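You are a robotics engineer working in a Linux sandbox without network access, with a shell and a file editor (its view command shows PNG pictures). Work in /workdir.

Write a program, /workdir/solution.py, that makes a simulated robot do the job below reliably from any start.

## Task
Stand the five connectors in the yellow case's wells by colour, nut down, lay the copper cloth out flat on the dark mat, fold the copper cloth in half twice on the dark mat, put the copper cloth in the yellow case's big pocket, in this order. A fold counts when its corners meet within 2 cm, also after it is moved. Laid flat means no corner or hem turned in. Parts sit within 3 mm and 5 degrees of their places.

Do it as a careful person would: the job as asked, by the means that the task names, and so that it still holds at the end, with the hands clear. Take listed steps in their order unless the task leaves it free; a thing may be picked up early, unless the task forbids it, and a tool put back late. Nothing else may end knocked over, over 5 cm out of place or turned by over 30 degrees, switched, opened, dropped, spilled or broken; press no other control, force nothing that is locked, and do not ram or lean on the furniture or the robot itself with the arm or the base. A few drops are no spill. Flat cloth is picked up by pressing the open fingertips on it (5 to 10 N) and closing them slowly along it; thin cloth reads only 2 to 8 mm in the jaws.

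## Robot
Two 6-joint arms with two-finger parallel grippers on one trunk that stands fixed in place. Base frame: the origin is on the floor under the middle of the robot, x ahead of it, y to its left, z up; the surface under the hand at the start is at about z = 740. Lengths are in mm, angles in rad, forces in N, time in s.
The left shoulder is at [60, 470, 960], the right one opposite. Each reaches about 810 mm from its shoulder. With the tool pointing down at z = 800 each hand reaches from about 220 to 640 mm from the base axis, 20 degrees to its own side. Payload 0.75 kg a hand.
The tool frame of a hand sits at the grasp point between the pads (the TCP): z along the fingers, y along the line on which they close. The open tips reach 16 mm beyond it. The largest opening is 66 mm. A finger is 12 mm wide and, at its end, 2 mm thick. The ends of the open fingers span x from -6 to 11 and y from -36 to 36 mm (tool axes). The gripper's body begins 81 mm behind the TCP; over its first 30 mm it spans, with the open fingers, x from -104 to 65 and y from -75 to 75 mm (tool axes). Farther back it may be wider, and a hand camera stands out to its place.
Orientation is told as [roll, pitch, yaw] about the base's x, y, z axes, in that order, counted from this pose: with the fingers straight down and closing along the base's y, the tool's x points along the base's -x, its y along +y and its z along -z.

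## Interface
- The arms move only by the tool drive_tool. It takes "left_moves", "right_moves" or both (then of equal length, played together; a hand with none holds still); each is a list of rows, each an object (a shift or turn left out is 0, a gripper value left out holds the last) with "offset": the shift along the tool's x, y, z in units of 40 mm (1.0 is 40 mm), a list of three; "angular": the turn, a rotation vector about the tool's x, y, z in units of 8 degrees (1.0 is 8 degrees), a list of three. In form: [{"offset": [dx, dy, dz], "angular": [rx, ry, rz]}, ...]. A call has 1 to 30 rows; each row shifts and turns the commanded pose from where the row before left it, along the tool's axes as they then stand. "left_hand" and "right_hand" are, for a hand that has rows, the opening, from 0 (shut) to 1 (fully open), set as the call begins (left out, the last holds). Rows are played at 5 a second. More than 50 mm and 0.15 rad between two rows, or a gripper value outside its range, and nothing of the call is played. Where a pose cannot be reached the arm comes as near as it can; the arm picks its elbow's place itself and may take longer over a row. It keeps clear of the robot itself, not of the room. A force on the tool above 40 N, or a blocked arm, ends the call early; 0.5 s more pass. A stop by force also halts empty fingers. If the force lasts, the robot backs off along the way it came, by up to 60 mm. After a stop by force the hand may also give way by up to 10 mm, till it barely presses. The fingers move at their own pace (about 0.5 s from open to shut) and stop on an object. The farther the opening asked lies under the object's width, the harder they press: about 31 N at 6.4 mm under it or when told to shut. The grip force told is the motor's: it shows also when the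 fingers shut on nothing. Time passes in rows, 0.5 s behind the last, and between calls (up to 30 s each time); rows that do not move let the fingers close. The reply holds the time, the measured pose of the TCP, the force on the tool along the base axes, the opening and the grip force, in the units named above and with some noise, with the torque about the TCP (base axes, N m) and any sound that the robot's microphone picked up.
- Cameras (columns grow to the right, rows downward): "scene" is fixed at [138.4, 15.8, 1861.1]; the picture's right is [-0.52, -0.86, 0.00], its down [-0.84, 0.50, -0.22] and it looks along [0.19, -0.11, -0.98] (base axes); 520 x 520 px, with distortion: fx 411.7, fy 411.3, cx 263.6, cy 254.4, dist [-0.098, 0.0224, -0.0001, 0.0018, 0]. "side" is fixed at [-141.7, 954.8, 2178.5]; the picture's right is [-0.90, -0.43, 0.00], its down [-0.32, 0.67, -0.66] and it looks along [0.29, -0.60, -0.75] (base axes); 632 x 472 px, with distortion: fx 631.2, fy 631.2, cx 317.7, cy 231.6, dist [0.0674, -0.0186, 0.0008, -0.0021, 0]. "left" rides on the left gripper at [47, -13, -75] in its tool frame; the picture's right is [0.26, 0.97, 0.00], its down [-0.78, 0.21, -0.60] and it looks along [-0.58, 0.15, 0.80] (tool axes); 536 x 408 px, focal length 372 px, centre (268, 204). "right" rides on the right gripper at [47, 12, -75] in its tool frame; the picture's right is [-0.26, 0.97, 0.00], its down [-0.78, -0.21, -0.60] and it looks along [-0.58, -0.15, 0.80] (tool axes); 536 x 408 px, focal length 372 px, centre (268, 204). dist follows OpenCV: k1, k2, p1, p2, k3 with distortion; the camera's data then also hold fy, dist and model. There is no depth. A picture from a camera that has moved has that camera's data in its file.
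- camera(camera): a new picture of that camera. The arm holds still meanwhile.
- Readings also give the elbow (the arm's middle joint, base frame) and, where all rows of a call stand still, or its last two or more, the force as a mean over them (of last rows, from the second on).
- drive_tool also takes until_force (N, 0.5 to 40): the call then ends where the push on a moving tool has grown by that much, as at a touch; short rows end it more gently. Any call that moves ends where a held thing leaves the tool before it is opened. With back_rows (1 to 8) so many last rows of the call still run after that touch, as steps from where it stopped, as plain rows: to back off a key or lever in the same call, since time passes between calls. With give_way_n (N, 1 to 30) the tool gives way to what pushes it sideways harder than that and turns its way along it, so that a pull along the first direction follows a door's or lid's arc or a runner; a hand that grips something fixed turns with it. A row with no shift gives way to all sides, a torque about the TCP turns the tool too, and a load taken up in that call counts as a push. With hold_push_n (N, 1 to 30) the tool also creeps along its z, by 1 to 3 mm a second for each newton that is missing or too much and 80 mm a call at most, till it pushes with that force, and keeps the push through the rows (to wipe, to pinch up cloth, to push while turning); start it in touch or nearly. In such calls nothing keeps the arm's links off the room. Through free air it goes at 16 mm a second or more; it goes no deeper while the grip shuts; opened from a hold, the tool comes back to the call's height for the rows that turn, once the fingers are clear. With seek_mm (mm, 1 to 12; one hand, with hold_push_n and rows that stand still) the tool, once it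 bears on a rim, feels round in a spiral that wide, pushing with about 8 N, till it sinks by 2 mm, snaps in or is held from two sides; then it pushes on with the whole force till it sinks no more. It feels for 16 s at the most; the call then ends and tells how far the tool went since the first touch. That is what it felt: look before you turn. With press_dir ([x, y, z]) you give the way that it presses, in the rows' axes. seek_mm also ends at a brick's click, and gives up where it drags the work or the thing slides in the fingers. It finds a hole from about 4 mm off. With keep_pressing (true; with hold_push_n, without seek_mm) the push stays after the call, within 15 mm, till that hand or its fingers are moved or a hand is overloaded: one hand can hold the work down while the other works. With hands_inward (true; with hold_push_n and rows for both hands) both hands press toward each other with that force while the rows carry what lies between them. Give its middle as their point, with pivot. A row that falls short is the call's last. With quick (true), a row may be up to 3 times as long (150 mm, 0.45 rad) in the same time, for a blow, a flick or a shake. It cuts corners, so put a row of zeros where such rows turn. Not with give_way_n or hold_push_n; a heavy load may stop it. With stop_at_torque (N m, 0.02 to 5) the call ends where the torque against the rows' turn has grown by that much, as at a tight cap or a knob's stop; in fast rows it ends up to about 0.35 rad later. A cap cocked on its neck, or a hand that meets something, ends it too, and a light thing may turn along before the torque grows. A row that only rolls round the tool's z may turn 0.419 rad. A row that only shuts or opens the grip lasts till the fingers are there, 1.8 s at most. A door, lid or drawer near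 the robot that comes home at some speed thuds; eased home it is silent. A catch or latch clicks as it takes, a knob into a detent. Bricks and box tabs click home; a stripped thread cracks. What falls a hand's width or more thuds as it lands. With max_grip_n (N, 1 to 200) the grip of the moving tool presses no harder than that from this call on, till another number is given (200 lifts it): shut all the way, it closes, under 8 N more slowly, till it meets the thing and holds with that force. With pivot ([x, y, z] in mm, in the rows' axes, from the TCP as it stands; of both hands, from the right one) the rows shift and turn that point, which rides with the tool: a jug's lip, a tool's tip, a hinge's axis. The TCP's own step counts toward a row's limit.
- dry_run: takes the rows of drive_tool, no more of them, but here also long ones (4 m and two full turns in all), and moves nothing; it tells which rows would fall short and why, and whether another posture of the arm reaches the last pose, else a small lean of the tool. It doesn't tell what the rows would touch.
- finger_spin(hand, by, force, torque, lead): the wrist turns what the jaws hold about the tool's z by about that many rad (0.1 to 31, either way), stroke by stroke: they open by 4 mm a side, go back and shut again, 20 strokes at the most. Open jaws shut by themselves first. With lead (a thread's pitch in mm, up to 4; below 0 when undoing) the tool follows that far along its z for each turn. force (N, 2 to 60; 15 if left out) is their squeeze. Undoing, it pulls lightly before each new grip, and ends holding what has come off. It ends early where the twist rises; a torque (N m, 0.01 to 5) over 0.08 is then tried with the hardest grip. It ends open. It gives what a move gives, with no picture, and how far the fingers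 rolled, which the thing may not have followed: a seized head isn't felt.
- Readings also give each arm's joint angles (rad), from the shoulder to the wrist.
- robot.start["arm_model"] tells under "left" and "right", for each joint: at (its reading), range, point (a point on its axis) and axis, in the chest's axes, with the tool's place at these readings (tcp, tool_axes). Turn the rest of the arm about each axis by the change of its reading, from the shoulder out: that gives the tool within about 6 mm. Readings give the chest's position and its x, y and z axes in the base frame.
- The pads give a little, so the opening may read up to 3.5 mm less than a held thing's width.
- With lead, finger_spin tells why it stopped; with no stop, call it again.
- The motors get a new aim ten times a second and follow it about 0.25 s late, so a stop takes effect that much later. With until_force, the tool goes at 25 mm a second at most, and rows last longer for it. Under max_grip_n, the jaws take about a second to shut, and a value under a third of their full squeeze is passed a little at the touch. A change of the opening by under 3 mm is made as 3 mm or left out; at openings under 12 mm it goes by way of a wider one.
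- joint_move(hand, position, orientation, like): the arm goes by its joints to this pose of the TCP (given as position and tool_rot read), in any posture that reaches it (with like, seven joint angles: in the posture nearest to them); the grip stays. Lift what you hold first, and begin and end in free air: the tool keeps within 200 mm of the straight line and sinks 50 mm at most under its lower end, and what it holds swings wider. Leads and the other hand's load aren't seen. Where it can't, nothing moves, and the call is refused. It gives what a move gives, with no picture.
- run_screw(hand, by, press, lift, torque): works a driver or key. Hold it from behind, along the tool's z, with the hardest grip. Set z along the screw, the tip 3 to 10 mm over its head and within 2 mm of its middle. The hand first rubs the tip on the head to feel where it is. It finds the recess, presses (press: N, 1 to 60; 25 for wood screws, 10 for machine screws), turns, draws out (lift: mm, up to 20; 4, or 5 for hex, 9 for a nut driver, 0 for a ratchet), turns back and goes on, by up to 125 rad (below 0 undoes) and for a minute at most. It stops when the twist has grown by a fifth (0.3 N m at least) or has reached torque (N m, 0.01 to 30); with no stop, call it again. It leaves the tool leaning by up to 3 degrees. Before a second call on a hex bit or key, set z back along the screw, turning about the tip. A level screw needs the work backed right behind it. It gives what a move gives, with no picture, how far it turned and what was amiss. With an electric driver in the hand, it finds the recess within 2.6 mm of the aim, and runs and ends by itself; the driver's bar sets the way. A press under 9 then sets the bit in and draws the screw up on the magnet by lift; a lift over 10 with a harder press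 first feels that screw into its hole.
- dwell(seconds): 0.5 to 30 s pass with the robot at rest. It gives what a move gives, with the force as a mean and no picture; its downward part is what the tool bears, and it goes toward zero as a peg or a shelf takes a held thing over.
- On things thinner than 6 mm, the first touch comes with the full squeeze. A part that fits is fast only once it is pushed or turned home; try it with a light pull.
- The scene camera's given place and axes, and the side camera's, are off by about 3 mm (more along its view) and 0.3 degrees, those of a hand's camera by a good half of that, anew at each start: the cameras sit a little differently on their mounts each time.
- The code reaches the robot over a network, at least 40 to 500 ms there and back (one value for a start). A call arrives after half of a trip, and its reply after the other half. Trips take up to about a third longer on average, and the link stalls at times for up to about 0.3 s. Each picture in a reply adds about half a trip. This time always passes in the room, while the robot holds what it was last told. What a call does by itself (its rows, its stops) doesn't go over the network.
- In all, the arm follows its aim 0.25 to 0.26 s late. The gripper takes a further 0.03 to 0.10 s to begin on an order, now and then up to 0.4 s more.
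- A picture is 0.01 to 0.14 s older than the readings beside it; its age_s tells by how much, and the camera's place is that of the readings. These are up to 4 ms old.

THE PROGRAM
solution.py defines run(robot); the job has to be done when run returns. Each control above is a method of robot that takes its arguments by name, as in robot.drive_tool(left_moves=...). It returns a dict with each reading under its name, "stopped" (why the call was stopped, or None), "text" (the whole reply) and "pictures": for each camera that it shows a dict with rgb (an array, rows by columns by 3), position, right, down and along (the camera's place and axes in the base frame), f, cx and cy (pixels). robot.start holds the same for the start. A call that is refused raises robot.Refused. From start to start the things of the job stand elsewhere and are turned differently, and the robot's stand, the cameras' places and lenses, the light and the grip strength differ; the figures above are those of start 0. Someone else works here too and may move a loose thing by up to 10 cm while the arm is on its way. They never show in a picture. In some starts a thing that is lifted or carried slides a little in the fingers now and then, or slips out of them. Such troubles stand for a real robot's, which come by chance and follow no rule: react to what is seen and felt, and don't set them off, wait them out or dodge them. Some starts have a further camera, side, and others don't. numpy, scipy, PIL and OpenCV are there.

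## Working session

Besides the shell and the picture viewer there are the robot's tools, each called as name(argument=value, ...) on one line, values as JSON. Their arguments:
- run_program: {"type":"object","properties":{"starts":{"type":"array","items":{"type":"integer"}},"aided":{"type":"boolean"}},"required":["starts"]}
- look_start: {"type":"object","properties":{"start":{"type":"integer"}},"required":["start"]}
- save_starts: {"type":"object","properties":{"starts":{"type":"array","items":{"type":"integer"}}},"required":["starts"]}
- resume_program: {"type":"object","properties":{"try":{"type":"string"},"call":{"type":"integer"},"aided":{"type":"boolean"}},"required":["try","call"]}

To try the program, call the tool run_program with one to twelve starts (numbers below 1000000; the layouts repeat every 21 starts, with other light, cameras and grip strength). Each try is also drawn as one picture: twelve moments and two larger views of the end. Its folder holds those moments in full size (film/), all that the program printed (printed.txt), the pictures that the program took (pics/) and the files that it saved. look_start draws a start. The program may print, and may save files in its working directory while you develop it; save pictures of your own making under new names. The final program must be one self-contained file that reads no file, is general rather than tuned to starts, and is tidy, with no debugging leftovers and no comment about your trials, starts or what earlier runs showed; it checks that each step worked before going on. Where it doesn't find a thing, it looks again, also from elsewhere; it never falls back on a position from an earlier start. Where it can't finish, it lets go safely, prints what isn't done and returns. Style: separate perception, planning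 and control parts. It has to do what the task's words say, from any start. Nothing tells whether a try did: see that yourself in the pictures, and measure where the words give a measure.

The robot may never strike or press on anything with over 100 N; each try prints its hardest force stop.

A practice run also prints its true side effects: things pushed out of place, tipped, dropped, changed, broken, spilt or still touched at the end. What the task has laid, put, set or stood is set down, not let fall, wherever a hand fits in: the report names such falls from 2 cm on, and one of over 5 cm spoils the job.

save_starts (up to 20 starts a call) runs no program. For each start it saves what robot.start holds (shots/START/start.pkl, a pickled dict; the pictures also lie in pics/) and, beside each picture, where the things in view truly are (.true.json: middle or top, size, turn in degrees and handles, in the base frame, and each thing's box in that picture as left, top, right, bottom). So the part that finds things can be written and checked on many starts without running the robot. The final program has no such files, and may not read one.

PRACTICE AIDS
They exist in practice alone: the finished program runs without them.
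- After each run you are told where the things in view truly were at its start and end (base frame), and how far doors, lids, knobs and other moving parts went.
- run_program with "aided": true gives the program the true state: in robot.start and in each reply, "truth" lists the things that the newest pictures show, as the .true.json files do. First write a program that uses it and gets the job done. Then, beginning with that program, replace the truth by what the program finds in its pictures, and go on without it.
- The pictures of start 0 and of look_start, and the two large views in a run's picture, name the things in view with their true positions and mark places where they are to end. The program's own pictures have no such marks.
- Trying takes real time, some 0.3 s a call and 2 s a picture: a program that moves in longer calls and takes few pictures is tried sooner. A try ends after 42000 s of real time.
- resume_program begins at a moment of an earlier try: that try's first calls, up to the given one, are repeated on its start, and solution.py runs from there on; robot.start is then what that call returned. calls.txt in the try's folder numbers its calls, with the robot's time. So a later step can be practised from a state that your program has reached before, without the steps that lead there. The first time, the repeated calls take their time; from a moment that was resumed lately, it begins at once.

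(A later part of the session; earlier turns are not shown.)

```bash
cd /workdir; cat src/10_geometry.py src/20_vision.py src/35_cloth.py
```

```text
"""Packs a range test kit: five connectors into their wells, then the copper cloth,
spread out and folded twice on the mat, into the big pocket.

Parts: geometry, perception, planning, control, and the job that ties them together.
Lengths are in mm, angles in rad. A pose is [x, y, z, yaw, lean_x, lean_y]: the place of
the TCP, the heading of the hand, and the way and angle by which the fingers lean.
"""
import itertools

import cv2
import numpy as np
from scipy import ndimage
from scipy.optimize import least_squares
from scipy.spatial.transform import Rotation

# ======================================================================================
# Geometry
# ======================================================================================

HANDS = ("left", "right")
UP = np.array([0.0, 0.0, 1.0])
FINGERS_DOWN = np.diag([-1.0, 1.0, -1.0])
TIP = 16.0
FINGER_HALF = 6.0
FULL_GAP = 66.0
DEG = np.pi / 180

TABLE_Z = 740.0
MAT_Z = 742.0
MAT_HALF = 205.0
CASE_HALF = np.array([145.0, 113.0])
CASE_RIM_Z = 774.0
POCKET_MIDDLE = np.array([30.5, 0.0])
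POCKET_HALF = np.array([111.5, 110.0])
POCKET_Z = 744.0
RING_Z = 772.7
RING_OUTER = 17.5
RING_INNER = 12.3
WELL_FLOOR_Z = 750.0
CLOTH_SIDE = 320.0
WELLS = {"green": (-113.1, -87.05), "white": (-113.1, -43.95), "blue": (-113.1, 3.1),
         "orange": (-113.1, 44.15), "red": (-113.1, 85.15)}
SQUARE = np.array([[-1.0, -1.0], [1.0, -1.0], [1.0, 1.0], [-1.0, 1.0]])


def norm(v):
    return np.linalg.norm(v, axis=-1)


def unit(v):
    v = np.asarray(v, float)
    return v / np.maximum(norm(v), 1e-9)[..., None]


def wrap(angle, period=2 * np.pi):
    return (angle + period / 2) % period - period / 2


def heading(v):
    return np.arctan2(v[1], v[0])


def way(angle):
    return np.array([np.cos(angle), np.sin(angle)])


def left_of(v):
    return np.stack([-v[..., 1], v[..., 0]], -1)


def mirrored(v, normal):
    return v - 2 * (v @ normal) * normal


def turned(v, angle):
    return np.cos(angle) * v + np.sin(angle) * left_of(v)


def at_height(xy, z):
    xy = np.asarray(xy, float)[..., :2]
    return np.concatenate([xy, np.broadcast_to(z, xy.shape[:-1])[..., None]], -1)


def placed(place, points):
    """Points of a thing that stands at place = [x, y, yaw], in the base frame."""
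    c, s = way(place[2])
    out = np.array(points, float)
    out[..., :2] = out[..., :2] @ np.array([[c, s], [-s, c]]) + place[:2]
    return out


def unplaced(place, points):
    c, s = way(place[2])
    return (np.asarray(points, float)[..., :2] - place[:2]) @ np.array([[c, -s], [s, c]])


def turn(rotvec):
    return cv2.Rodrigues(np.asarray(rotvec, float))[0]


def rotvec_of(matrix):
    return Rotation.from_matrix(matrix).as_rotvec()


def frame(rotation, origin):
    out = np.eye(4)
    out[:3, :3], out[:3, 3] = rotation, origin
    return out


def twist(x):
    return frame(turn(x[:3]), x[3:6])


def moved(transform, points):
    return np.asarray(points, float) @ transform[:3, :3].T + transform[:3, 3]


def pose(xy, z, yaw=0.0, lean=(0.0, 0.0)):
    return np.array([xy[0], xy[1], z, yaw, lean[0], lean[1]], float)


def raised(p, dz):
    return p + np.array([0, 0, dz, 0, 0, 0])


def frame_of(p):
    return frame(turn([p[5], -p[4], 0.0]) @ turn(p[3] * UP) @ FINGERS_DOWN, p[:3])


def pose_of(transform, near_yaw):
    fingers = transform[:3, 2]
    lean = unit(fingers[:2]) * np.arccos(np.clip(-fingers[2], -1, 1))
    upright = turn([-lean[1], lean[0], 0.0]) @ transform[:3, :3]
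    yaw = near_yaw + wrap(heading(-upright[:2, 0]) - near_yaw)
    return pose(transform[:2, 3], transform[2, 3], yaw, lean)


def backed(p, distance):
    """The pose drawn back along its fingers."""
    return np.r_[p[:3] - distance * frame_of(p)[:3, 2], p[3:]]


def by_tips(p):
    """The pose that puts the fingertips, not the TCP, at the place of p."""
    return backed(p, TIP)


def support_z(xy, mat, case):
    """The height of what a small thing would rest on there."""
    on_case = unplaced(case, xy)
    if (np.abs(on_case - POCKET_MIDDLE) < POCKET_HALF).all():
        return POCKET_Z
    if (np.abs(on_case) < CASE_HALF).all():
        return RING_Z
    return MAT_Z if (np.abs(unplaced(mat, xy)) < MAT_HALF).all() else TABLE_Z


def most_lean_ahead(tips, yaw):
    """How far the fingers may lean along x there before the gripper nears the robot's plate."""
    return (tips[0] - 244 - 13 * abs(np.sin(yaw)) + 0.6 * max(0.0, tips[2] - 765)) / 103


class Setback(Exception):
    """A step did not work out; the job looks again and decides how to go on."""


class Arm:
    """Kinematics of one arm, and the errors by which it differs from its readings.

    errors: six joint offsets, a shift of the shoulder, a twist of the camera on its mount.
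    """

    JOINTS = [0, 1, 3, 4, 5, 6]
    ERROR_SPREAD = np.array([0.03, 0.02, 0.02, 0.06, 0.04, 0.06, 8, 8, 6,
                             0.004, 0.004, 0.004, 2, 2, 2])

    def __init__(self, model, chest):
        def pick(key):
            return np.array(model[key], float)[self.JOINTS]

        self.zero, self.limits = pick("at"), pick("range")
        self.axes, self.points = unit(pick("axis")), pick("point") + chest
        axes = Rotation.from_matrix(np.array(model["tool_axes"]).T).as_matrix()
        self.tool = frame(axes, np.array(model["tcp"]) + chest)
        self.shoulder = self.points[1]
        self.hand_length = norm(self.points[4] - self.tool[:3, 3])
        self.span = norm(self.points[2] - self.points[1]) + norm(self.points[4] - self.points[2])
        self.roll_sign = np.sign(self.axes[5] @ self.tool[:3, 2])
        self.errors = np.zeros(15)

    def chain(self, q):
        """Tool frame at the joint angles q, and the joints' axes and points there."""
        rotation, shift = np.eye(3), np.zeros(3)
        axes, points = np.empty((6, 3)), np.empty((6, 3))
        for j in range(6):
            axes[j], points[j] = rotation @ self.axes[j], rotation @ self.points[j] + shift
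            rotation = rotation @ turn(self.axes[j] * (q[j] - self.zero[j]))
            shift = points[j] - rotation @ self.points[j]
        return frame(rotation, shift) @ self.tool, axes, points

    def correction(self, q, errors=None):
        """Takes a frame on the hand from where it is read to where it truly is."""
        errors = self.errors if errors is None else errors
        out = self.chain(q + errors[:6])[0] @ np.linalg.inv(self.chain(q)[0])
        out[:3, 3] += errors[6:9]
        return out

    def true_camera(self, q, read_frame, errors=None):
        errors = self.errors if errors is None else errors
        return self.correction(q, errors) @ read_frame @ twist(errors[9:])

    def bearing(self, xy):
        return heading(np.asarray(xy)[:2] - self.shoulder[:2])

    def joints_for(self, p, margin=0.06):
        """Joint readings at which the tool truly has the pose p; None if out of reach."""
        goal = frame_of(p)
        goal[:3, 3] -= self.errors[6:9]
        wrist = goal[:3, 3] - self.hand_length * goal[:3, 2]
        if norm(wrist - self.shoulder) > self.span - 40 * margin - 1:
            return None
        bearing = self.bearing(wrist)
        q = np.array([bearing * self.axes[0, 2], 0.1, 1.7, 0.0, 1.2,
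                      wrap(bearing - p[3]) * self.roll_sign])
        for _ in range(40):
            now, axes, points = self.chain(q)
            miss = np.r_[(goal[:3, 3] - now[:3, 3]) / 300, rotvec_of(goal[:3, :3] @ now[:3, :3].T)]
            if norm(miss) < 2e-4:
                q = q - self.errors[:6]
                inside = (q > self.limits[:, 0] + margin) & (q < self.limits[:, 1] - margin)
                return q if inside.all() and q[4] > 0.12 else None
            jacobian = np.vstack([np.cross(axes, now[:3, 3] - points).T / 300, axes.T])
            step = np.linalg.solve(jacobian.T @ jacobian + 1e-5 * np.eye(6), jacobian.T @ miss)
            q = q + step * min(1.0, 0.5 / np.abs(step).max())
        return None

    def slack(self, p):
        """How much farther the arm could stretch in that pose."""
        return self.span - norm(moved(frame_of(p), -self.hand_length * UP) - self.errors[6:9] - self.shoulder)

    def takes(self, p):
        """Whether the arm has the pose with room to spare, off the robot's own plate and with the wrist bent."""
        tips = moved(frame_of(p), TIP * UP)
        if self.slack(p) < 14 or p[4] > most_lean_ahead(tips, p[3]) + 1e-6:
            return False
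        q = self.joints_for(p)
        return q is not None and q[4] > 0.22 and abs(q[3]) < 1.5

    def reaching(self, xy, z, yaw, lean=(0.0, 0.0)):
        """A pose with the fingertips there, as near to that yaw and lean as the arm allows."""
        bearing = self.bearing(xy)
        for turn_share, lean_share in itertools.product((1.0, 0.8, 0.5, 0.0), np.linspace(1, 0, 13)):
            facing = bearing + turn_share * (yaw - bearing)
            for more in np.arange(0, 1.35, 0.03):
                leaning = lean_share * np.asarray(lean) + more * way(bearing)
                leaning[0] = min(leaning[0], most_lean_ahead(at_height(xy, z), facing))
                p = by_tips(pose(xy, z, facing, leaning))
                if self.takes(p):
                    return p
                if self.slack(p) > 60:
                    break
        raise Setback("a place is out of reach")


# ======================================================================================
# Perception: pictures, colours and the landmarks (mat and case)
# ======================================================================================

SLATE, WOOD, YELLOW, RED, ORANGE, BLUE, GREEN, COPPER, WHITE, DARK, UNSEEN = range(11)
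SLATE_CHROMA = (-0.10, -0.10)
# What the labels look like, as log(red / green) and log(green / blue).
SAMPLES = [(SLATE, SLATE_CHROMA), (WOOD, (0.27, 0.42)), (COPPER, (0.50, 0.48)),
           (YELLOW, (0.24, 1.25)), (YELLOW, (0.22, 1.9)), (RED, (1.30, 0.05)), (RED, (1.35, 0.6)),
           (ORANGE, (0.78, 0.95)), (ORANGE, (0.8, 1.4)), (ORANGE, (0.85, 2.0)),
           (BLUE, (-0.70, -0.70)), (BLUE, (-0.35, -0.62)), (GREEN, (-0.95, 0.55)), (GREEN, (-0.6, 1.0))]
LEAST_CONTRAST = 0.15
COLOUR = {"green": GREEN, "white": WHITE, "blue": BLUE, "orange": ORANGE, "red": RED}


def any_of(*labels):
    return sum(1 << k for k in labels)


def none_of(*labels):
    return any_of(*range(UNSEEN)) & ~any_of(*labels)


class View:
    """A picture with its camera. tone is the colour cast and the mat's brightness in it."""

    def __init__(self, picture, tone=None):
        self.rgb = picture["rgb"].astype(np.float32)
        self.logs = np.log(cv2.GaussianBlur(self.rgb, (0, 0), 0.7) + 4)
        self.focal = np.array([picture["f"], picture.get("fy", picture["f"])])
        self.centre = np.array([picture["cx"], picture["cy"]]) - 0.5
        self.lens = np.array(picture.get("dist", np.zeros(5)), float)
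        axes = np.array([picture["right"], picture["down"], picture["along"]]).T
        self.read_frame = frame(Rotation.from_matrix(axes).as_matrix(), picture["position"])
        self.frame = self.read_frame
        self.joints = self.tool = None
        self.set_tone((0.0, 0.0, 65.0) if tone is None else tone)

    def set_tone(self, tone):
        self.tone = tone
        logs = self.logs
        self.chroma = logs[..., :2] - logs[..., 1:] - np.float32(tone[:2])
        self.light = (np.exp(logs.max(-1)) - 4) / np.float32(tone[2])
        a, b = self.chroma[..., 0], self.chroma[..., 1]
        nearest = np.argmin([(a - p) ** 2 + (b - q) ** 2 for _, (p, q) in SAMPLES], 0)
        labels = np.array([label for label, _ in SAMPLES], np.uint8)[nearest]
        labels[(labels == SLATE) & (self.light > 1.6)] = WHITE
        labels[self.light < np.where(np.isin(labels, (RED, BLUE, GREEN)), 0.35, 0.56)] = DARK
        self.labels = labels

    @property
    def eye(self):
        return self.frame[:3, 3]

    def project(self, points, camera=None):
        camera = self.frame if camera is None else camera
        local = (np.asarray(points, float) - camera[:3, 3]) @ camera[:3, :3]
        flat = np.clip(local[..., :2] / np.maximum(local[..., 2:], 1e-3), -3, 3)
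        if self.lens.any():
            k1, k2, p1, p2, k3 = self.lens
            x, y = flat[..., 0], flat[..., 1]
            r = np.minimum(x * x + y * y, 1.2)
            gain = 1 + r * (k1 + r * (k2 + r * k3))
            flat = np.stack([x * gain + 2 * p1 * x * y + p2 * (r + 2 * x * x),
                             y * gain + 2 * p2 * x * y + p1 * (r + 2 * y * y)], -1)
        return flat * self.focal + self.centre

    def rays(self, pixels):
        flat = (np.asarray(pixels, float) - self.centre) / self.focal
        if self.lens.any() and flat.size:
            flat = cv2.undistortPoints(flat.reshape(-1, 1, 2), np.eye(3), self.lens).reshape(flat.shape)
        return at_height(flat, 1.0) @ self.frame[:3, :3].T

    def on_plane(self, pixels, z):
        rays = self.rays(pixels)
        return self.eye + rays * ((z - self.eye[2]) / np.minimum(rays[..., 2:], -1e-3))

    def pick(self, image, pixels, outside):
        """Values of an image of this view at the nearest pixels."""
        rows, columns = image.shape[:2]
        x, y = np.rint(pixels[..., 0]).astype(int), np.rint(pixels[..., 1]).astype(int)
        values = image[np.clip(y, 0, rows - 1), np.clip(x, 0, columns - 1)]
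        values[(x < 0) | (x >= columns) | (y < 0) | (y >= rows)] = outside
        return values

    def shows(self, pixels, label_sets):
        return (label_sets >> self.pick(self.labels, pixels, UNSEEN).astype(int)) & 1 > 0

    def contrast(self, pixels, others):
        return norm(self.pick(self.logs, pixels, 0) - self.pick(self.logs, others, 0))

    def sample(self, image, pixels):
        return cv2.remap(image, pixels.astype(np.float32), None, cv2.INTER_LINEAR,
                         borderMode=cv2.BORDER_REPLICATE)

    def tone_on(self, mat):
        """Colour cast and brightness as the mat shows them; None if too little of it shows."""
        grid = np.mgrid[-170:171:10, -170:171:10].reshape(2, -1).T
        pixels = self.project(at_height(placed(mat, grid), MAT_Z))
        pixels = pixels[self.shows(pixels, any_of(SLATE))]
        if len(pixels) < 150:
            return None
        cast = np.median(self.pick(self.chroma, pixels, 0), 0) - SLATE_CHROMA + self.tone[:2]
        return (*cast, np.percentile(self.pick(self.light, pixels, 0), 65) * self.tone[2])


class Outline:
    """Points on edges, with the ways outward and along, and the colours on either side."""

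    def __init__(self, points, outward, along, inside, outside, rim=False):
        self.points, self.outward, self.along = points, outward, along
        self.inside, self.outside, self.rim = (np.broadcast_to(part, len(points))
                                               for part in (inside, outside, rim))

    @staticmethod
    def level(points, outward, *sides):
        return Outline(points, at_height(outward, 0.0), at_height(left_of(outward), 0.0), *sides)
< truncated lines 383-520 >
...e camera is known to within doubt (rad)."""
    start = np.r_[best_camera_turn(view, outline, doubt), 0, 0, 0]
    spread = np.array([0.05, 0.05, 0.05, 10, 10, 10])
    fit = fit_outline(view, lambda x: (outline, view.frame @ twist(x)), start, spread,
                      (20, 10, 5, 3))
    return fit and fit[1]


class Plan:
    """A grid of square cells on the table, for maps seen from above."""

    def __init__(self, low, high, cell):
        self.low, self.cell = np.array(low, float), cell
        xs, ys = (np.arange(a, b, cell) for a, b in zip(low, high))
        self.xy = np.stack(np.meshgrid(xs, ys), -1)
        self.shape = self.xy.shape[:2]

    def to_cells(self, xy):
        return (np.asarray(xy, float)[..., :2] - self.low) / self.cell

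    def to_xy(self, cells):
        return np.asarray(cells, float) * self.cell + self.low

    def holds(self, xy):
        cells = self.to_cells(xy)
        return ((cells >= 0) & (cells <= np.array(self.shape[::-1]) - 1)).all(-1)

    def labels(self, view, z):
        return view.pick(view.labels, view.project(at_height(self.xy, z)), UNSEEN)


BENCH = Plan((100, -850), (900, 750), 5.0)


def best_place(layers, yaws):
    """Where a pattern fits the bench best. Each layer is (map, points, weight)."""
    best, best_score, radius = None, -np.inf, 70
    for yaw in yaws:
        score = np.zeros(BENCH.shape, np.float32)
        for image, points, weight in layers:
            cells = np.rint(placed(np.r_[0, 0, yaw], points) / BENCH.cell).astype(int) + radius
            kernel = np.zeros((2 * radius + 1,) * 2, np.float32)
            np.add.at(kernel, (cells[:, 1], cells[:, 0]), weight / len(points))
            score += cv2.filter2D(image.astype(np.float32), -1, kernel, borderType=cv2.BORDER_CONSTANT)
        if score.max() > best_score:
            best, best_score = np.r_[BENCH.xy.reshape(-1, 2)[score.argmax()], yaw], score.max()
    return best, best_score


def filled_box(half, middle=(0, 0)):
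    return np.mgrid[-half[0]:half[0]:5, -half[1]:half[1]:5].reshape(2, -1).T + 2.5 + middle


def refine_place(view, outline, place, reaches=(6, 4, 2.5)):
    fit = fit_outline(view, lambda x: (outline.at(x), view.frame), place,
                      np.array([20, 20, 0.1]), reaches)
    return fit and fit[0]


def find_mat(view):
    labels = BENCH.labels(view, MAT_Z)
    border = Outline.box(MAT_HALF + 8, MAT_Z, 80, 0, 0).points[:, :2]
    inner = filled_box((MAT_HALF, MAT_HALF))
    place, score = best_place([(labels == SLATE, inner, 1.0), (labels == WOOD, inner, -3.0),
                               (labels == WOOD, border, 1.0)], np.arange(-45, 45, 3) * DEG)
    return refine_place(view, MAT_OUTLINE, place) if score > 0.8 else None


def find_case(view):
    labels = BENCH.labels(view, RING_Z)
    layers = [(labels == YELLOW, filled_box(POCKET_HALF, POCKET_MIDDLE), 1.0),
              (labels == WOOD, filled_box(CASE_HALF), -2.0),
              (labels == YELLOW, filled_box((25, 105), (-113, 0)), -0.5)]
    for name, middle in WELLS.items():
        ring = Outline.circle(middle, 15, 0, 16, 0, 0).points[:, :2]
        layers.append((labels == COLOUR[name], ring, 0.15))
    place, score = best_place(layers, np.arange(-180, 180, 6) * DEG)
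    return refine_place(view, CASE_OUTLINE, place) if score > 0.5 else None


def case_near(view, guess):
    """The case's place from a close look at its wells; None if it isn't near the guess."""
    shift, _ = CASE_OUTLINE.at(guess).best_shift(view, 12, 1.5)
    fit = fit_outline(view, lambda x: (CASE_OUTLINE.at(x), view.frame), guess + shift,
                      np.array([20, 20, 0.03]), (10, 5, 3))
    if fit and (CASE_OUTLINE.at(fit[0]).agreeing(view) & ~CASE_OUTLINE.rim).sum() >= 16:
        return fit[0]
    return None


class Survey:
    """Fits the arms' errors, the scene camera's and the landmarks' places to all pictures."""

    def __init__(self, arms, mat, case):
        self.arms, self.mat, self.case = arms, mat, case
        self.scene_twist = np.zeros(6)
        self.records = []

    def outline(self, mat=None, case=None):
        return (MAT_OUTLINE.at(self.mat if mat is None else mat)
                + CASE_OUTLINE.at(self.case if case is None else case))

    def add(self, camera, view, doubt):
        matches = match_landmarks(view, self.outline(), doubt)
        if matches:
            self.records.append((camera, view, matches))
        return bool(matches)

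    def solve(self):
        spread = np.r_[Arm.ERROR_SPREAD, Arm.ERROR_SPREAD, 0.005, 0.005, 0.005, 3, 3, 6,
                       [300, 300, 1] * 2]
        prior = np.r_[np.zeros(36), self.mat, self.case]
        now = np.r_[self.arms["left"].errors, self.arms["right"].errors, self.scene_twist,
                    self.mat, self.case]
        own = {"left": np.arange(15), "right": np.arange(15, 30), "scene": np.arange(30, 36)}

        def misses(record, x):
            camera, view, (found, pixels, normals) = record
            if camera == "scene":
                where = view.read_frame @ twist(x[own[camera]])
            else:
                where = self.arms[camera].true_camera(view.joints, view.read_frame, x[own[camera]])
            points = np.vstack([placed(x[36:39], MAT_OUTLINE.points), placed(x[39:], CASE_OUTLINE.points)])
            return ((view.project(points[found], where) - pixels) * normals).sum(1)

        for slack in (8.0, 3.0, 1.0, 1.0):
            normal, gradient = np.eye(42), (now - prior) / spread
            for record in self.records:
                miss = misses(record, now)
                free = np.r_[own[record[0]], 36:42]
                jacobian = np.zeros((len(miss), 42))
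                for k in free:
                    jacobian[:, k] = (misses(record, now + 1e-4 * spread * np.eye(42)[k]) - miss) / 1e-4
                weights = 0.2 / (1 + (miss / slack) ** 2)
                normal += jacobian.T @ (weights[:, None] * jacobian)
                gradient += jacobian.T @ (weights * miss)
            now = now - spread * np.linalg.solve(normal, gradient)
        self.arms["left"].errors, self.arms["right"].errors = now[:15], now[15:30]
        self.scene_twist, self.mat, self.case = now[30:36], now[36:39], now[39:]
        return [float(np.median(np.abs(misses(record, now)))) for record in self.records]


# ======================================================================================
# Perception: the cloth
# ======================================================================================

TABLE = Plan((150, -660), (740, 640), 1.5)


class Tip:
    """A pointed place on the cloth's outline.

    flaw is how far it is from a square corner, rise how high it stands over the table.
    """

    def __init__(self, xy, outward, flaw=0.0, rise=0.0):
        self.xy, self.outward, self.flaw, self.rise = np.asarray(xy, float), unit(outward), flaw, rise

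    def shifted(self, by):
        return Tip(self.xy + by, self.outward, self.flaw, self.rise)

    def flat(self):
        """The tip as it would lie if it were not raised."""
        return Tip(self.xy + min(self.rise ** 2 / 40, self.rise) * self.outward, self.outward, self.flaw)


def copper_map(view, grid, z):
    """Where on a grid of points at that height the picture shows copper cloth."""
    pixels = view.project(at_height(grid, z))
    chroma = view.sample(view.chroma, pixels)
    redness = chroma[..., 0] - 0.45 * chroma[..., 1]
    seen = view.shows(pixels, none_of(DARK, RED, YELLOW))
    slate = ndimage.maximum_filter(view.labels == SLATE, 7)
    mask = seen & (redness > np.where(view.pick(slate, pixels, False), 0.14, 0.17))
    return cv2.morphologyEx(mask.astype(np.uint8), cv2.MORPH_OPEN, np.ones((3, 3)))


class Shape:
    """The cloth's outline from above, as points STEP mm apart, anticlockwise."""

    STEP = 2.0

    def __init__(self, contour):
        if cv2.contourArea(contour.astype(np.float32), True) < 0:
            contour = contour[::-1]
        contour = ndimage.gaussian_filter1d(contour, 1.2, axis=0, mode="wrap")
        closed = np.vstack([contour, contour[:1]])
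        run = np.r_[0, np.cumsum(norm(np.diff(closed, axis=0)))]
        stations = np.arange(0, run[-1], self.STEP)
        self.points = np.stack([np.interp(stations, run, closed[:, k]) for k in (0, 1)], 1)
        moments = cv2.moments(self.points.astype(np.float32))
        self.share = moments["m00"] / CLOTH_SIDE ** 2
        self.middle = np.array([moments["m10"], moments["m01"]]) / moments["m00"]

    @staticmethod
    def seen_in(view):
        """The largest patch of cloth on the table, or None."""
        contours, _ = cv2.findContours(copper_map(view, TABLE.xy, MAT_Z + 2), cv2.RETR_EXTERNAL, cv2.CHAIN_APPROX_NONE)
        largest = max(contours, key=cv2.contourArea, default=None)
        if largest is None or cv2.contourArea(largest) * TABLE.cell ** 2 < 0.05 * CLOTH_SIDE ** 2:
            return None
        return Shape(TABLE.to_xy(largest[:, 0]))

    def stretch(self, index, first, last):
        """The points from first to last mm along the outline from a point."""
        steps = np.arange(round(first / self.STEP), round(last / self.STEP) + 1)
        return self.points[(index + steps) % len(self.points)]

    def tip_at(self, index, leg=40):
        legs = [self.stretch(index, -leg, -8)[::-1], self.stretch(index, 8, leg)]
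        ways = [unit(part[-4:].mean(0) - part[:4].mean(0)) for part in legs]
        bends = [np.abs((part - part.mean(0)) @ left_of(along)).max() for part, along in zip(legs, ways)]
        angle = wrap(heading(ways[0]) - heading(ways[1]) - np.pi) + np.pi
        normals = left_of(np.array(ways))
        point = self.points[index]
        offsets = [(part.mean(0) - point) @ normal for part, normal in zip(legs, normals)]
        blunt = norm(np.linalg.lstsq(normals, offsets, rcond=0.1)[0])
        flaw = sum(bends) + max(0.0, blunt - 3) + 20 * abs(angle - np.pi / 2)
        outward = unit(point - self.stretch(index, -24, 24).mean(0))
        return Tip(point + 2.5 * outward, outward, flaw)

    def tips(self):
        """All pointed places, the most like a corner first."""
        before, after = (np.roll(self.points, k, 0) for k in (8, -8))
        bulge = ((self.points - before) * -left_of(unit(after - before))).sum(1)
        peaks = (bulge == ndimage.maximum_filter1d(bulge, 15, mode="wrap")) & (bulge > 4)
        return sorted((self.tip_at(index) for index in np.flatnonzero(peaks)), key=lambda tip: tip.flaw)

    def farthest(self, direction):
        return self.tip_at(int((self.points @ direction).argmax()))

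    def ends(self):
        """The two tips that lie farthest apart."""
        apart = norm(self.points[:, None] - self.points[None])
        return [self.tip_at(index) for index in np.unravel_index(apart.argmax(), apart.shape)]

    def apex(self, ends):
        """The tip farthest from the line through the ends, and how far that is."""
        across = left_of(unit(ends[0].xy - ends[1].xy))
        heights = (self.points - ends[0].xy) @ across
        index = np.abs(heights).argmax()
        return self.tip_at(int(index)), abs(heights[index])

    def box(self):
        """The corners of the tightest rectangle round it, anticlockwise."""
        corners = cv2.boxPoints(cv2.minAreaRect(self.points.astype(np.float32))).astype(float)
        return corners[np.argsort(heading((corners - corners.mean(0)).T))]

    def corners(self):
        """The tips toward the rectangle's corners."""
        box = self.box()
        return [self.farthest(unit(box[k] - box[k - 1]) + unit(box[k] - box[k - 3])) for k in range(4)]

    def frame(self):
        """Where the outer lines of its four sides meet, anticlockwise from the near right."""
        box = self.box()
        normals, offsets = [], []
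        for a, b in zip(np.roll(box, 1, 0), box):
            along = unit(b - a)
            run, depth = (self.points - a) @ along, (self.points - a) @ left_of(along)
            near = (depth < 45) & (np.abs(run / norm(b - a) - 0.5) < 0.38)
            run, depth, line = run[near], depth[near], np.zeros(2)
            for slack in (20, 10, 5, 3, 3) * int(near.sum() > 10):
                miss = depth - np.polyval(line, run)
                line = np.polyfit(run, depth, 1, w=1 / np.hypot(1, np.maximum(miss, -0.3 * miss) * 2 / slack))
            normals.append(left_of(along) - line[0] * along)
            offsets.append(normals[-1] @ a + line[1])
        return np.array([np.linalg.solve([normals[k], normals[k - 3]], [offsets[k], offsets[k - 3]]) for k in range(4)])

    def beyond(self, xy):
        """How far a point lies outside the outline (below 0: inside)."""
        return -cv2.pointPolygonTest(self.points.astype(np.float32), (float(xy[0]), float(xy[1])), True)

    def dents(self, least):
        """Places where the outline falls short of its frame by more than that, the deepest first."""
        corners = self.frame()
        border = np.vstack([np.linspace(a, b, 40, endpoint=False) for a, b in zip(corners, np.roll(corners, -1, 0))])
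        depths = np.array([self.beyond(xy) for xy in border])
        dents = []
        for k in np.argsort(-depths):
            if depths[k] > least and all(norm(border[k] - dent.xy) > 65 for dent in dents):
                inner = self.points[norm(self.points - border[k]) < depths[k] + 2].mean(0)
                dents.append(Tip(inner, border[k] - inner, flaw=depths[k]))
        return dents


def corner_tips(corners):
    """The tips of a four-sided frame."""
    return [Tip(corners[k], unit(corners[k] - corners[k - 1]) + unit(corners[k] - corners[k - 3])) for k in range(4)]


def side_lengths(corners):
    return norm(np.roll(corners, -1, 0) - corners)


def tip_near(view, tip, z, slack):
    """The tip as a hand's camera shows it from close by; None if it isn't within slack."""
    plan = Plan(tip.xy - 25 - slack, tip.xy + 25 + slack, 0.75)
    offsets = plan.xy[copper_map(view, plan.xy, z + tip.rise) > 0] - tip.xy
    along, across = offsets @ tip.outward, offsets @ left_of(tip.outward)
    near = (np.abs(across) < max(16, 0.7 * slack)) & (along > -10 - slack)
    if near.sum() < 40:
        return None
    reach = along[near] - 0.15 * np.abs(across[near])
    offset = offsets[near][reach > reach.max() - 0.8].mean(0)
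    return tip.shifted(offset) if norm(offset) < slack else None


def tip_in_space(inner, outer, tip, z, slack):
    """The tip with its rise, from a view from over the cloth and one from over the tip."""
    first, second = (tip_near(view, Tip(tip.xy, tip.outward, tip.flaw), z, slack) for view in (inner, outer))
    if first is None or second is None:
        return second
    slopes = [(seen.xy - view.eye[:2]) / (view.eye[2] - z) for seen, view in ((first, inner), (second, outer))]
    rise = np.clip((first.xy - second.xy) @ tip.outward / ((slopes[0] - slopes[1]) @ tip.outward), 0, 30)
    return Tip(second.xy - rise * slopes[1], tip.outward, tip.flaw, rise)
```

```bash
cd /workdir; cat src/40_planning.py src/50_control.py
```

```text
# ======================================================================================
# Planning
# ======================================================================================

def finger_room(p, gap, posts):
    """The least distance from the fingers, which widen upward, to posts [x, y, top, radius]."""
    rise = posts[:, 2] - (p[2] - TIP)
    posts, rise = posts[rise > -3], np.maximum(rise[rise > -3], 0)
    x, y = np.abs(unplaced(p[[0, 1, 3]], posts)).T
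    beside = np.maximum(x - 10 - 0.3 * rise, 0)
    behind = np.maximum(np.maximum(y - gap / 2 - 3 - 0.22 * rise, gap / 2 - y), 0)
    return np.min(np.hypot(beside, behind) - posts[:, 3], initial=100.0)


def roomy_pose(arm, xy, z, gap, posts, liked_yaw):
    """The upright pose there that leaves the fingers most room among the posts."""
    poses = [pose(xy, z, yaw) for yaw in arm.bearing(xy) + np.arange(-100, 101, 5) * DEG]
    poses.sort(key=lambda p: 2 * abs(p[3] - liked_yaw) - min(finger_room(p, gap, posts), 16))
    for p in poses:
        if all(arm.joints_for(raised(p, dz)) is not None for dz in (0, 100)):
            return p
    return None


def pinch_pose(arm, tip, z, depth, tilt=0.0, liked_lean=0.0):
    """Fingers that close on the tip's outward line, depth mm inside it, the outer one lower by tilt.

    Both fingertips have to bear, so the hand may only lean across that line, on which it then
    sets their lower edges. Where that is not enough to reach, the line is turned.
    """
    xy = tip.xy - depth * tip.outward
    bearing = arm.bearing(xy)
    swing = wrap(heading(tip.outward) + np.pi / 2 - bearing, np.pi)
    for share in np.arange(1, -0.01, -0.05):
        yaw = bearing + share * swing
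        closing = left_of(way(yaw)) * np.sign(left_of(way(yaw)) @ tip.outward)
        for lean in sorted(np.arange(-0.36, 0.76, 0.03), key=lambda lean: abs(lean - liked_lean)):
            edge = FINGER_HALF * np.clip(lean / 0.1, -1, 1)
            p = by_tips(pose(xy + edge * way(yaw), z + edge * np.sin(lean), yaw, lean * way(yaw) - tilt * closing))
            if arm.takes(p) and arm.joints_for(raised(p, 55)) is not None:
                return p
    return None


def pinch_cost(arm, tip):
    """How awkward the tip is for this arm, in rad of leaning and turning."""
    p = pinch_pose(arm, tip, MAT_Z, 11)
    if p is None:
        return np.inf
    return norm(p[4:]) + 2 * abs(way(p[3]) @ tip.outward)


def share_out(arms, tips):
    """Gives two tips to the hands. Returns how awkward that is, and which hand takes which."""
    spots = dict(zip(HANDS, sorted(tips, key=lambda tip: -tip.xy[1])))
    across = unit(spots["left"].xy - spots["right"].xy)[1]
    return sum(pinch_cost(arms[hand], spots[hand]) for hand in HANDS) + 1 - across, spots


def turns_over(spots, shape):
    """Whether cloth that is lifted by these tips and drawn toward the robot lands on its other face."""
    return left_of(spots["left"].xy - spots["right"].xy) @ (shape.middle - spots["right"].xy) > 0


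def best_edge(arms, pairs, shape):
    """Of pairs of neighbouring corners, the one to lay the cloth by. Turning it over undoes curls."""
    def cost(pair):
        awkward, spots = share_out(arms, pair)
        return 10 * awkward + pair[0].flaw + pair[1].flaw - 10 * turns_over(spots, shape)

    return share_out(arms, min(pairs, key=cost))[1]


def best_tip(arm, shape):
    """The tip of a heap that looks most like a free corner; None if the arm reaches none."""
    costs = {tip: tip.flaw + 8 * pinch_cost(arm, tip) + 0.1 * tip.xy.sum() for tip in shape.tips()[:6]}
    return min((tip for tip in costs if np.isfinite(costs[tip])), key=costs.get, default=None)


def cloth_place(mat):
    """Where the middle of the flat cloth should be: on the mat, and in good reach of both hands."""
    return np.array([np.clip(446, mat[0] - 32, mat[0] + 25), np.clip(40, mat[1] - 30, mat[1] + 30)])


def is_square(shape):
    """Whether all of the cloth lies open, but for its corners."""
    return shape.share > 0.94 and side_lengths(shape.frame()).min() > CLOTH_SIDE - 16


def lies_ready(shape, mat):
    """Whether the open cloth lies on the mat, straight and in reach."""
    corners = shape.frame()
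    askew = heading(corners[1] + corners[2] - corners[0] - corners[3])
    return (np.abs(unplaced(mat, corners)).max() < MAT_HALF + 2 and abs(askew) < 10 * DEG
            and norm(shape.middle - cloth_place(mat)) < 35 and corners[:, 0].min() > 262)


# ======================================================================================
# Control: the robot's calls, in true poses
# ======================================================================================

OUT_OF_REACH = "out of reach"


class Rig:
    """Moves the hands and takes pictures, with the arms' errors taken out."""

    MAX_ROWS = 30

    def __init__(self, robot):
        self.robot = robot
        self.readings = {key: value for key, value in robot.start.items() if key != "pictures"}
        chest = np.array(self.readings["chest position"])
        self.arms = {hand: Arm(self.readings["arm_model"][hand], chest) for hand in HANDS}
        self.aims = {hand: self.read_frame(hand) for hand in HANDS}
        self.tones = {}
        self.scene_twist = np.zeros(6)

    def call(self, control, **arguments):
        reply = getattr(self.robot, control)(**arguments)
        self.readings.update({key: value for key, value in reply.items() if key != "pictures"})
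        return reply

    def joints(self, hand):
        return np.array(self.readings[hand + "_joint angles"])[Arm.JOINTS]

    def read_frame(self, hand):
        rotation = Rotation.from_euler("xyz", self.readings[hand + "_tool_rot"]).as_matrix()
        return frame(rotation @ FINGERS_DOWN, self.readings[hand + "_position"])

    def tool(self, hand):
        return self.arms[hand].correction(self.joints(hand)) @ self.read_frame(hand)

    def pose(self, hand):
        tool = self.tool(hand)
        return pose_of(tool, self.arms[hand].bearing(tool[:3, 3]) - self.joints(hand)[5] * self.arms[hand].roll_sign)

    def lag(self, hand):
        """The twist from where the hand was told to be to where it is."""
        step = np.linalg.inv(self.aims[hand]) @ self.read_frame(hand)
        return np.r_[rotvec_of(step[:3, :3]), step[:3, 3]]

    def gap(self, hand):
        return self.readings[hand + "_finger_gap"]

    def force(self, hand):
        return np.array(self.readings[hand + "_wrist_force"])

    def look(self, camera):
        view = View(self.call("camera", camera=camera)["pictures"][camera], self.tones.get(camera))
        if camera in HANDS:
            view.joints, view.tool, view.gap = self.joints(camera), self.tool(camera), self.gap(camera)
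            view.frame = self.arms[camera].true_camera(view.joints, view.read_frame)
        else:
            view.frame = view.read_frame @ twist(self.scene_twist)
        return view

    def rows(self, hand, poses, start, longest=1.0):
        """Rows that lead from the read frame start through the true poses."""
        arm, q, rows = self.arms[hand], self.joints(hand), []
        for p in poses:
            solved = arm.joints_for(p, 0.0)
            q = q if solved is None else solved
            goal = np.linalg.inv(arm.correction(q)) @ frame_of(p)
            step = np.linalg.inv(start) @ goal
            shift, rotvec = step[:3, 3], rotvec_of(step[:3, :3])
            shift = shift * min(1.0, longest * 49 / max(norm(shift), 1e-9))
            rotvec = rotvec * min(1.0, longest * 0.148 / max(norm(rotvec), 1e-9))
            rows.append(np.r_[rotvec, shift])
            start = start @ twist(rows[-1])
        return rows

    @staticmethod
    def moves(rows):
        return {hand + "_moves": [{"offset": (s[3:] / 40).tolist(), "angular": (s[:3] / (8 * DEG)).tolist()}
                                  for s in steps] for hand, steps in rows.items()}

    def drive(self, rows, gaps=None, **options):
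        """Plays rows (hand: list of twists in the tool's axes). Gives why it stopped, or None."""
        count = len(next(iter(rows.values())))
        for first in range(0, count, self.MAX_ROWS):
            part = {hand: steps[first:first + self.MAX_ROWS] for hand, steps in rows.items()}
            arguments = self.moves(part)
            if first == 0:
                arguments.update({hand + "_hand": float(gap / FULL_GAP) for hand, gap in (gaps or {}).items()})
            reply = self.call("drive_tool", **arguments, **options)
            stopped = reply["stopped"] or (OUT_OF_REACH if OUT_OF_REACH in reply["text"] else None)
            for hand, steps in part.items():
                for step in steps:
                    self.aims[hand] = self.aims[hand] @ twist(step)
                if stopped or "hold_push_n" in options or norm(self.lag(hand)[3:]) > 25:
                    self.aims[hand] = self.read_frame(hand)
            if stopped:
                return stopped
        return None

    def glide(self, paths, pace=35.0, gaps=None, rest=0, heed=0.2, **options):
        """Leads the hands through their poses (hand: list of poses), pace mm a row.

        heed: the share of the joints' present lag that the way makes up for.
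        """
        paths = {hand: [self.pose(hand), *path] for hand, path in paths.items()}
        legs = {hand: list(zip(path, path[1:])) for hand, path in paths.items()}
        poses = {hand: [] for hand in paths}
        for leg in zip(*legs.values()):
            count = max(max(norm(b[:3] - a[:3]) / pace, norm(b[3:] - a[3:]) / min(0.125, pace / 150))
                        for a, b in leg)
            count = max(1, int(np.ceil(count - 0.2)))
            for hand, (a, b) in zip(paths, leg):
                poses[hand] += [a + (b - a) * (k + 1) / count for k in range(count)]
        for hand in paths:
            self.aims[hand] = self.aims[hand] @ twist(heed * self.lag(hand))
        rows = {hand: self.rows(hand, poses[hand], self.aims[hand]) + [np.zeros(6)] * rest
                for hand in paths}
        return self.drive(rows, gaps, **options)

    def settle(self, goals, **options):
        """A short step to the goals (hand: pose) that makes up for the joints' present lag."""
        if self.glide({hand: [goal] for hand, goal in goals.items()}, pace=5, heed=0.75, **options):
            raise Setback("the way is blocked")

    def descend(self, goals, heights, offset=raised, **options):
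        """Comes down on the goals step by step. The joints keep turning one way, so their lag is steady."""
        for height in heights:
            self.settle({hand: offset(goal, height) for hand, goal in goals.items()}, **options)

    def still(self, hands, count, gaps=None, **options):
        return self.drive({hand: [np.zeros(6)] * count for hand in hands}, gaps, **options)
```

```bash
cd /workdir; sed -n 105,260p src/20_vision.py; cat src/60_survey.py
```

```text
        cast = np.median(self.pick(self.chroma, pixels, 0), 0) - SLATE_CHROMA + self.tone[:2]
        return (*cast, np.percentile(self.pick(self.light, pixels, 0), 65) * self.tone[2])


class Outline:
    """Points on edges, with the ways outward and along, and the colours on either side."""

    def __init__(self, points, outward, along, inside, outside, rim=False):
        self.points, self.outward, self.along = points, outward, along
        self.inside, self.outside, self.rim = (np.broadcast_to(part, len(points))
                                               for part in (inside, outside, rim))

    @staticmethod
    def level(points, outward, *sides):
        return Outline(points, at_height(outward, 0.0), at_height(left_of(outward), 0.0), *sides)

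    @staticmethod
    def box(half, z, count, *sides):
        along = np.linspace(0.04, 0.96, count)[:, None]
        corners = SQUARE * half
        ends = list(zip(corners, np.roll(corners, -1, 0)))
        points = np.vstack([a + along * (b - a) for a, b in ends])
        outward = np.repeat([-left_of(unit(b - a)) for a, b in ends], count, 0)
        return Outline.level(at_height(points, z), outward, *sides)

    @staticmethod
    def circle(middle, radius, z, count, *sides):
        outward = way(np.arange(count) * 2 * np.pi / count).T
        return Outline.level(at_height(np.array(middle) + radius * outward, z), outward, *sides)

    def parts(self):
        return self.points, self.outward, self.along, self.inside, self.outside, self.rim

    def __add__(self, other):
        return Outline(*(np.concatenate(pair) for pair in zip(self.parts(), other.parts())))

    def __getitem__(self, which):
        return Outline(*(part[which] for part in self.parts()))

    def moved(self, transform):
        rotation = transform[:3, :3].T
        return Outline(moved(transform, self.points), self.outward @ rotation, self.along @ rotation,
                       *self.parts()[3:])

    def at(self, place):
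        return self.moved(twist(np.r_[0, 0, place[2], place[:2], 0]))

    def usable(self, view):
        """False where a rim's own wall shows behind it, or a point lies behind the camera."""
        to_eye = view.eye - self.points
        facing = (to_eye * self.outward).sum(1) > -5
        return ~(self.rim & facing) & (to_eye @ view.frame[:3, 2] < -20)

    def in_view(self, view, camera=None):
        """Pixels of the points, and the outward normals in the picture."""
        pixels = view.project(self.points, camera)
        along = view.project(self.points + self.along, camera) - pixels
        outward = view.project(self.points + self.outward, camera) - pixels
        normals = left_of(unit(along))
        return pixels, normals * np.sign((normals * outward).sum(1))[:, None]

    def find(self, view, reach, camera=None):
        """Searches across each edge. Gives which were found, their pixels and their normals."""
        pixels, normals = self.in_view(view, camera)
        steps = np.arange(-reach - 3, reach + 3.01, 0.5)
        line = pixels[:, None] + steps[None, :, None] * normals[:, None]
        colours = view.sample(view.rgb, line)
        slope = np.pad(norm(colours[:, 2:] - colours[:, :-2]), ((0, 0), (1, 1)))
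        fits = np.pad(view.shows(line, self.inside[:, None])[:, :-10]
                      & view.shows(line, self.outside[:, None])[:, 10:], ((0, 0), (5, 5)))
        nearest = steps[np.where(fits, np.abs(steps), np.inf).argmin(1)]
        peak = np.where(fits & (np.abs(steps - nearest[:, None]) < 4), slope, -1).argmax(1)
        window = np.clip(peak, 3, len(steps) - 4)[:, None] + np.arange(-3, 4)
        weights = np.take_along_axis(slope, window, 1)
        weights = np.maximum(weights - 0.3 * weights[:, 3:4], 0) + 1e-9
        shift = (weights * steps[window]).sum(1) / weights.sum(1)
        pixels = pixels + shift[:, None] * normals
        sharp = view.contrast(pixels - 2 * normals, pixels + 2 * normals) > LEAST_CONTRAST
        return fits.any(1) & sharp & self.usable(view), pixels, normals

    def agreeing(self, view):
        """Which of the points lie on an edge with their colours."""
        found, pixels, _ = self.find(view, 3)
        return found & (norm(pixels - view.project(self.points)) < 1.6)

    def shares(self, view, shifts, width):
        """For each shift, the share of points that then have their colours width mm to either side."""
        inner, outer = (view.project(self.points + side * self.outward + shifts[:, None])
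                        for side in (-width, width))
        fits = view.shows(inner, self.inside) & view.shows(outer, self.outside)
        return (fits & (view.contrast(inner, outer) > 1.5 * LEAST_CONTRAST) & self.usable(view)).mean(1)

    def best_shift(self, view, reach, step):
        """The level shift under which most points find their colours, and their share."""
        shifts = at_height(np.mgrid[-reach:reach + 0.1:step, -reach:reach + 0.1:step].reshape(2, -1).T, 0.0)
        shares = self.shares(view, shifts, step)
        return shifts[(shares - 1e-4 * norm(shifts)).argmax()], shares.max()


def case_outline():
    outline = Outline.box(CASE_HALF, CASE_RIM_Z, 30, any_of(YELLOW), any_of(WOOD, SLATE), True)
    for name, middle in WELLS.items():
        ring, foam = any_of(COLOUR[name]), any_of(SLATE, DARK)
        outline += Outline.circle(middle, RING_OUTER, RING_Z, 20, ring, foam)
        outline += Outline.circle(middle, RING_INNER, RING_Z, 12, foam, ring)
    return outline


MAT_OUTLINE = Outline.box(MAT_HALF, MAT_Z, 40, any_of(SLATE), any_of(WOOD))
CASE_OUTLINE = case_outline()


def fit_outline(view, model, start, spread, reaches):
    """Fits x so that model(x) = (outline, camera frame) lies on the picture's edges.

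    Gives x and the matches (which points, their pixels, their normals), or None.
    """
    x = np.array(start, float)
    for reach in reaches:
        outline, camera = model(x)
        found, pixels, normals = outline.find(view, reach, camera)
        if found.sum() < 15:
            return None
        slack = reach / 5

        def misses(y):
            outline, camera = model(y)
            off = view.project(outline.points[found], camera) - pixels[found]
            off = (off * normals[found]).sum(1) / slack
            return np.r_[0.5 * np.sign(off) * np.sqrt(np.log1p(off ** 2)), (y - start) / spread]

        x = least_squares(misses, x, x_scale=spread, max_nfev=15).x
    return x, (found, pixels[found], normals[found])


def best_camera_turn(view, outline, reach):
    """The turn of the camera, within reach, under which most of the outline finds its colours."""
    outline = outline[outline.usable(view)]
    pixels, normals = outline.in_view(view)
    rays = [view.rays(pixels + side * 5 * normals) for side in (-1, 1)]
    tilts = np.arange(-reach, reach + 1e-6, 0.9 * DEG)
    best, best_score = np.zeros(3), -np.inf
    for rotvec in itertools.product(tilts, tilts, np.linspace(-reach, reach, 5) * 0.6):
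        camera = view.frame @ frame(turn(rotvec), np.zeros(3))
        inner, outer = (view.project(view.eye + 100 * r, camera) for r in rays)
        score = (view.shows(inner, outline.inside) & view.shows(outer, outline.outside)).sum()
        if score - 40 * norm(rotvec) > best_score:
            best, best_score = np.array(rotvec), score - 40 * norm(rotvec)
    return best


def match_landmarks(view, outline, doubt):
    """Finds the landmarks' edges in a picture whose camera is known to within doubt (rad)."""
    start = np.r_[best_camera_turn(view, outline, doubt), 0, 0, 0]
    spread = np.array([0.05, 0.05, 0.05, 10, 10, 10])
    fit = fit_outline(view, lambda x: (outline, view.frame @ twist(x)), start, spread,


# ======================================================================================
# The job
# ======================================================================================

PARK = {"left": pose((170, 690), 1020, 0.6), "right": pose((170, -690), 1020, -0.6)}

# Places from which the hands look at the landmarks: offset, height, yaw, lean (degrees).
SURVEY_VIEWS = {
    "right": [("case", (-170, 0), 1030, 0, (0, 0)), ("case", (-120, 0), 880, 0, (0, 0)),
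              ("case", (-100, 60), 900, -55, (0, 0)), ("case", (-60, -20), 960, 10, (-22, 0)),
              ("case", (-110, -70), 900, 65, (0, 0)), ("mat", (-130, -200), 1000, 45, (0, 0)),
              ("mat", (-110, -60), 900, 130, (10, 15)), ("mat", (-60, -70), 940, 55, (12, 16)),
              ("mat", (60, -120), 890, -40, (20, 15))],
    "left": [("mat", (-160, 140), 1030, -40, (0, 0)), ("mat", (-100, 200), 900, 0, (0, 0)),
             ("mat", (60, 170), 870, 5, (22, -12)), ("mat", (-60, 50), 950, -80, (10, -20)),
             ("mat", (-120, -30), 890, -90, (12, -30)), ("mat", (-110, 130), 890, -140, (0, 0)),
             ("mat", (-130, 150), 880, 100, (0, 0))],
}


class Job:
    def __init__(self, robot):
        self.rig = Rig(robot)
        self.mat = self.case = None
        self.touch = np.array([2.0, 2.0])

    def park(self, *hands):
        rig = self.rig
        paths = {}
        for hand in hands:
            now = rig.pose(hand)
            if norm(now[:3] - PARK[hand][:3]) > 40:
                clear = now if now[2] > 900 else rig.arms[hand].reaching(now[:2], 890, now[3], now[4:])
                paths[hand] = [clear, PARK[hand]]
        if paths:
            rig.glide(paths, pace=45)

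    def find_landmarks(self):
        """Finds the mat and the case again, with the hands out of the scene camera's way."""
        self.park(*HANDS)
        scene = self.rig.look("scene")
        mat, case = find_mat(scene), find_case(scene)
        if mat is not None and norm(mat[:2] - self.mat[:2]) > 4:
            self.mat = mat
        if case is not None:
            self.case = case
        return scene

    def survey(self):
        """Finds the mat and the case, and measures each arm's errors against them."""
        rig = self.rig
        self.park(*HANDS)
        scene = rig.look("scene")
        self.mat = find_mat(scene)
        rig.tones["scene"] = scene.tone_on(self.mat)
        scene.set_tone(rig.tones["scene"])
        self.case = find_case(scene)
        survey = Survey(rig.arms, self.mat, self.case)
        survey.add("scene", scene, 0.9 * DEG)
        for hand in HANDS:
            for count, (landmark, offset, z, yaw, lean) in enumerate(SURVEY_VIEWS[hand]):
                goal = pose(getattr(survey, landmark)[:2] + offset, z, yaw * DEG, np.array(lean) * DEG)
                if rig.arms[hand].joints_for(goal) is None:
                    print("unreachable", hand, count)
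                    continue
                rig.glide({hand: [goal]}, pace=45, rest=1)
                view = rig.look(hand)
                tone = None if hand in rig.tones else view.tone_on(survey.mat)
                if tone:
                    rig.tones[hand] = tone
                    view.set_tone(tone)
                if survey.add(hand, view, (9 if count == 0 else 2.7) * DEG):
                    survey.solve()
            self.park(hand)
        self.mat, self.case, rig.scene_twist = survey.mat, survey.case, survey.scene_twist
```

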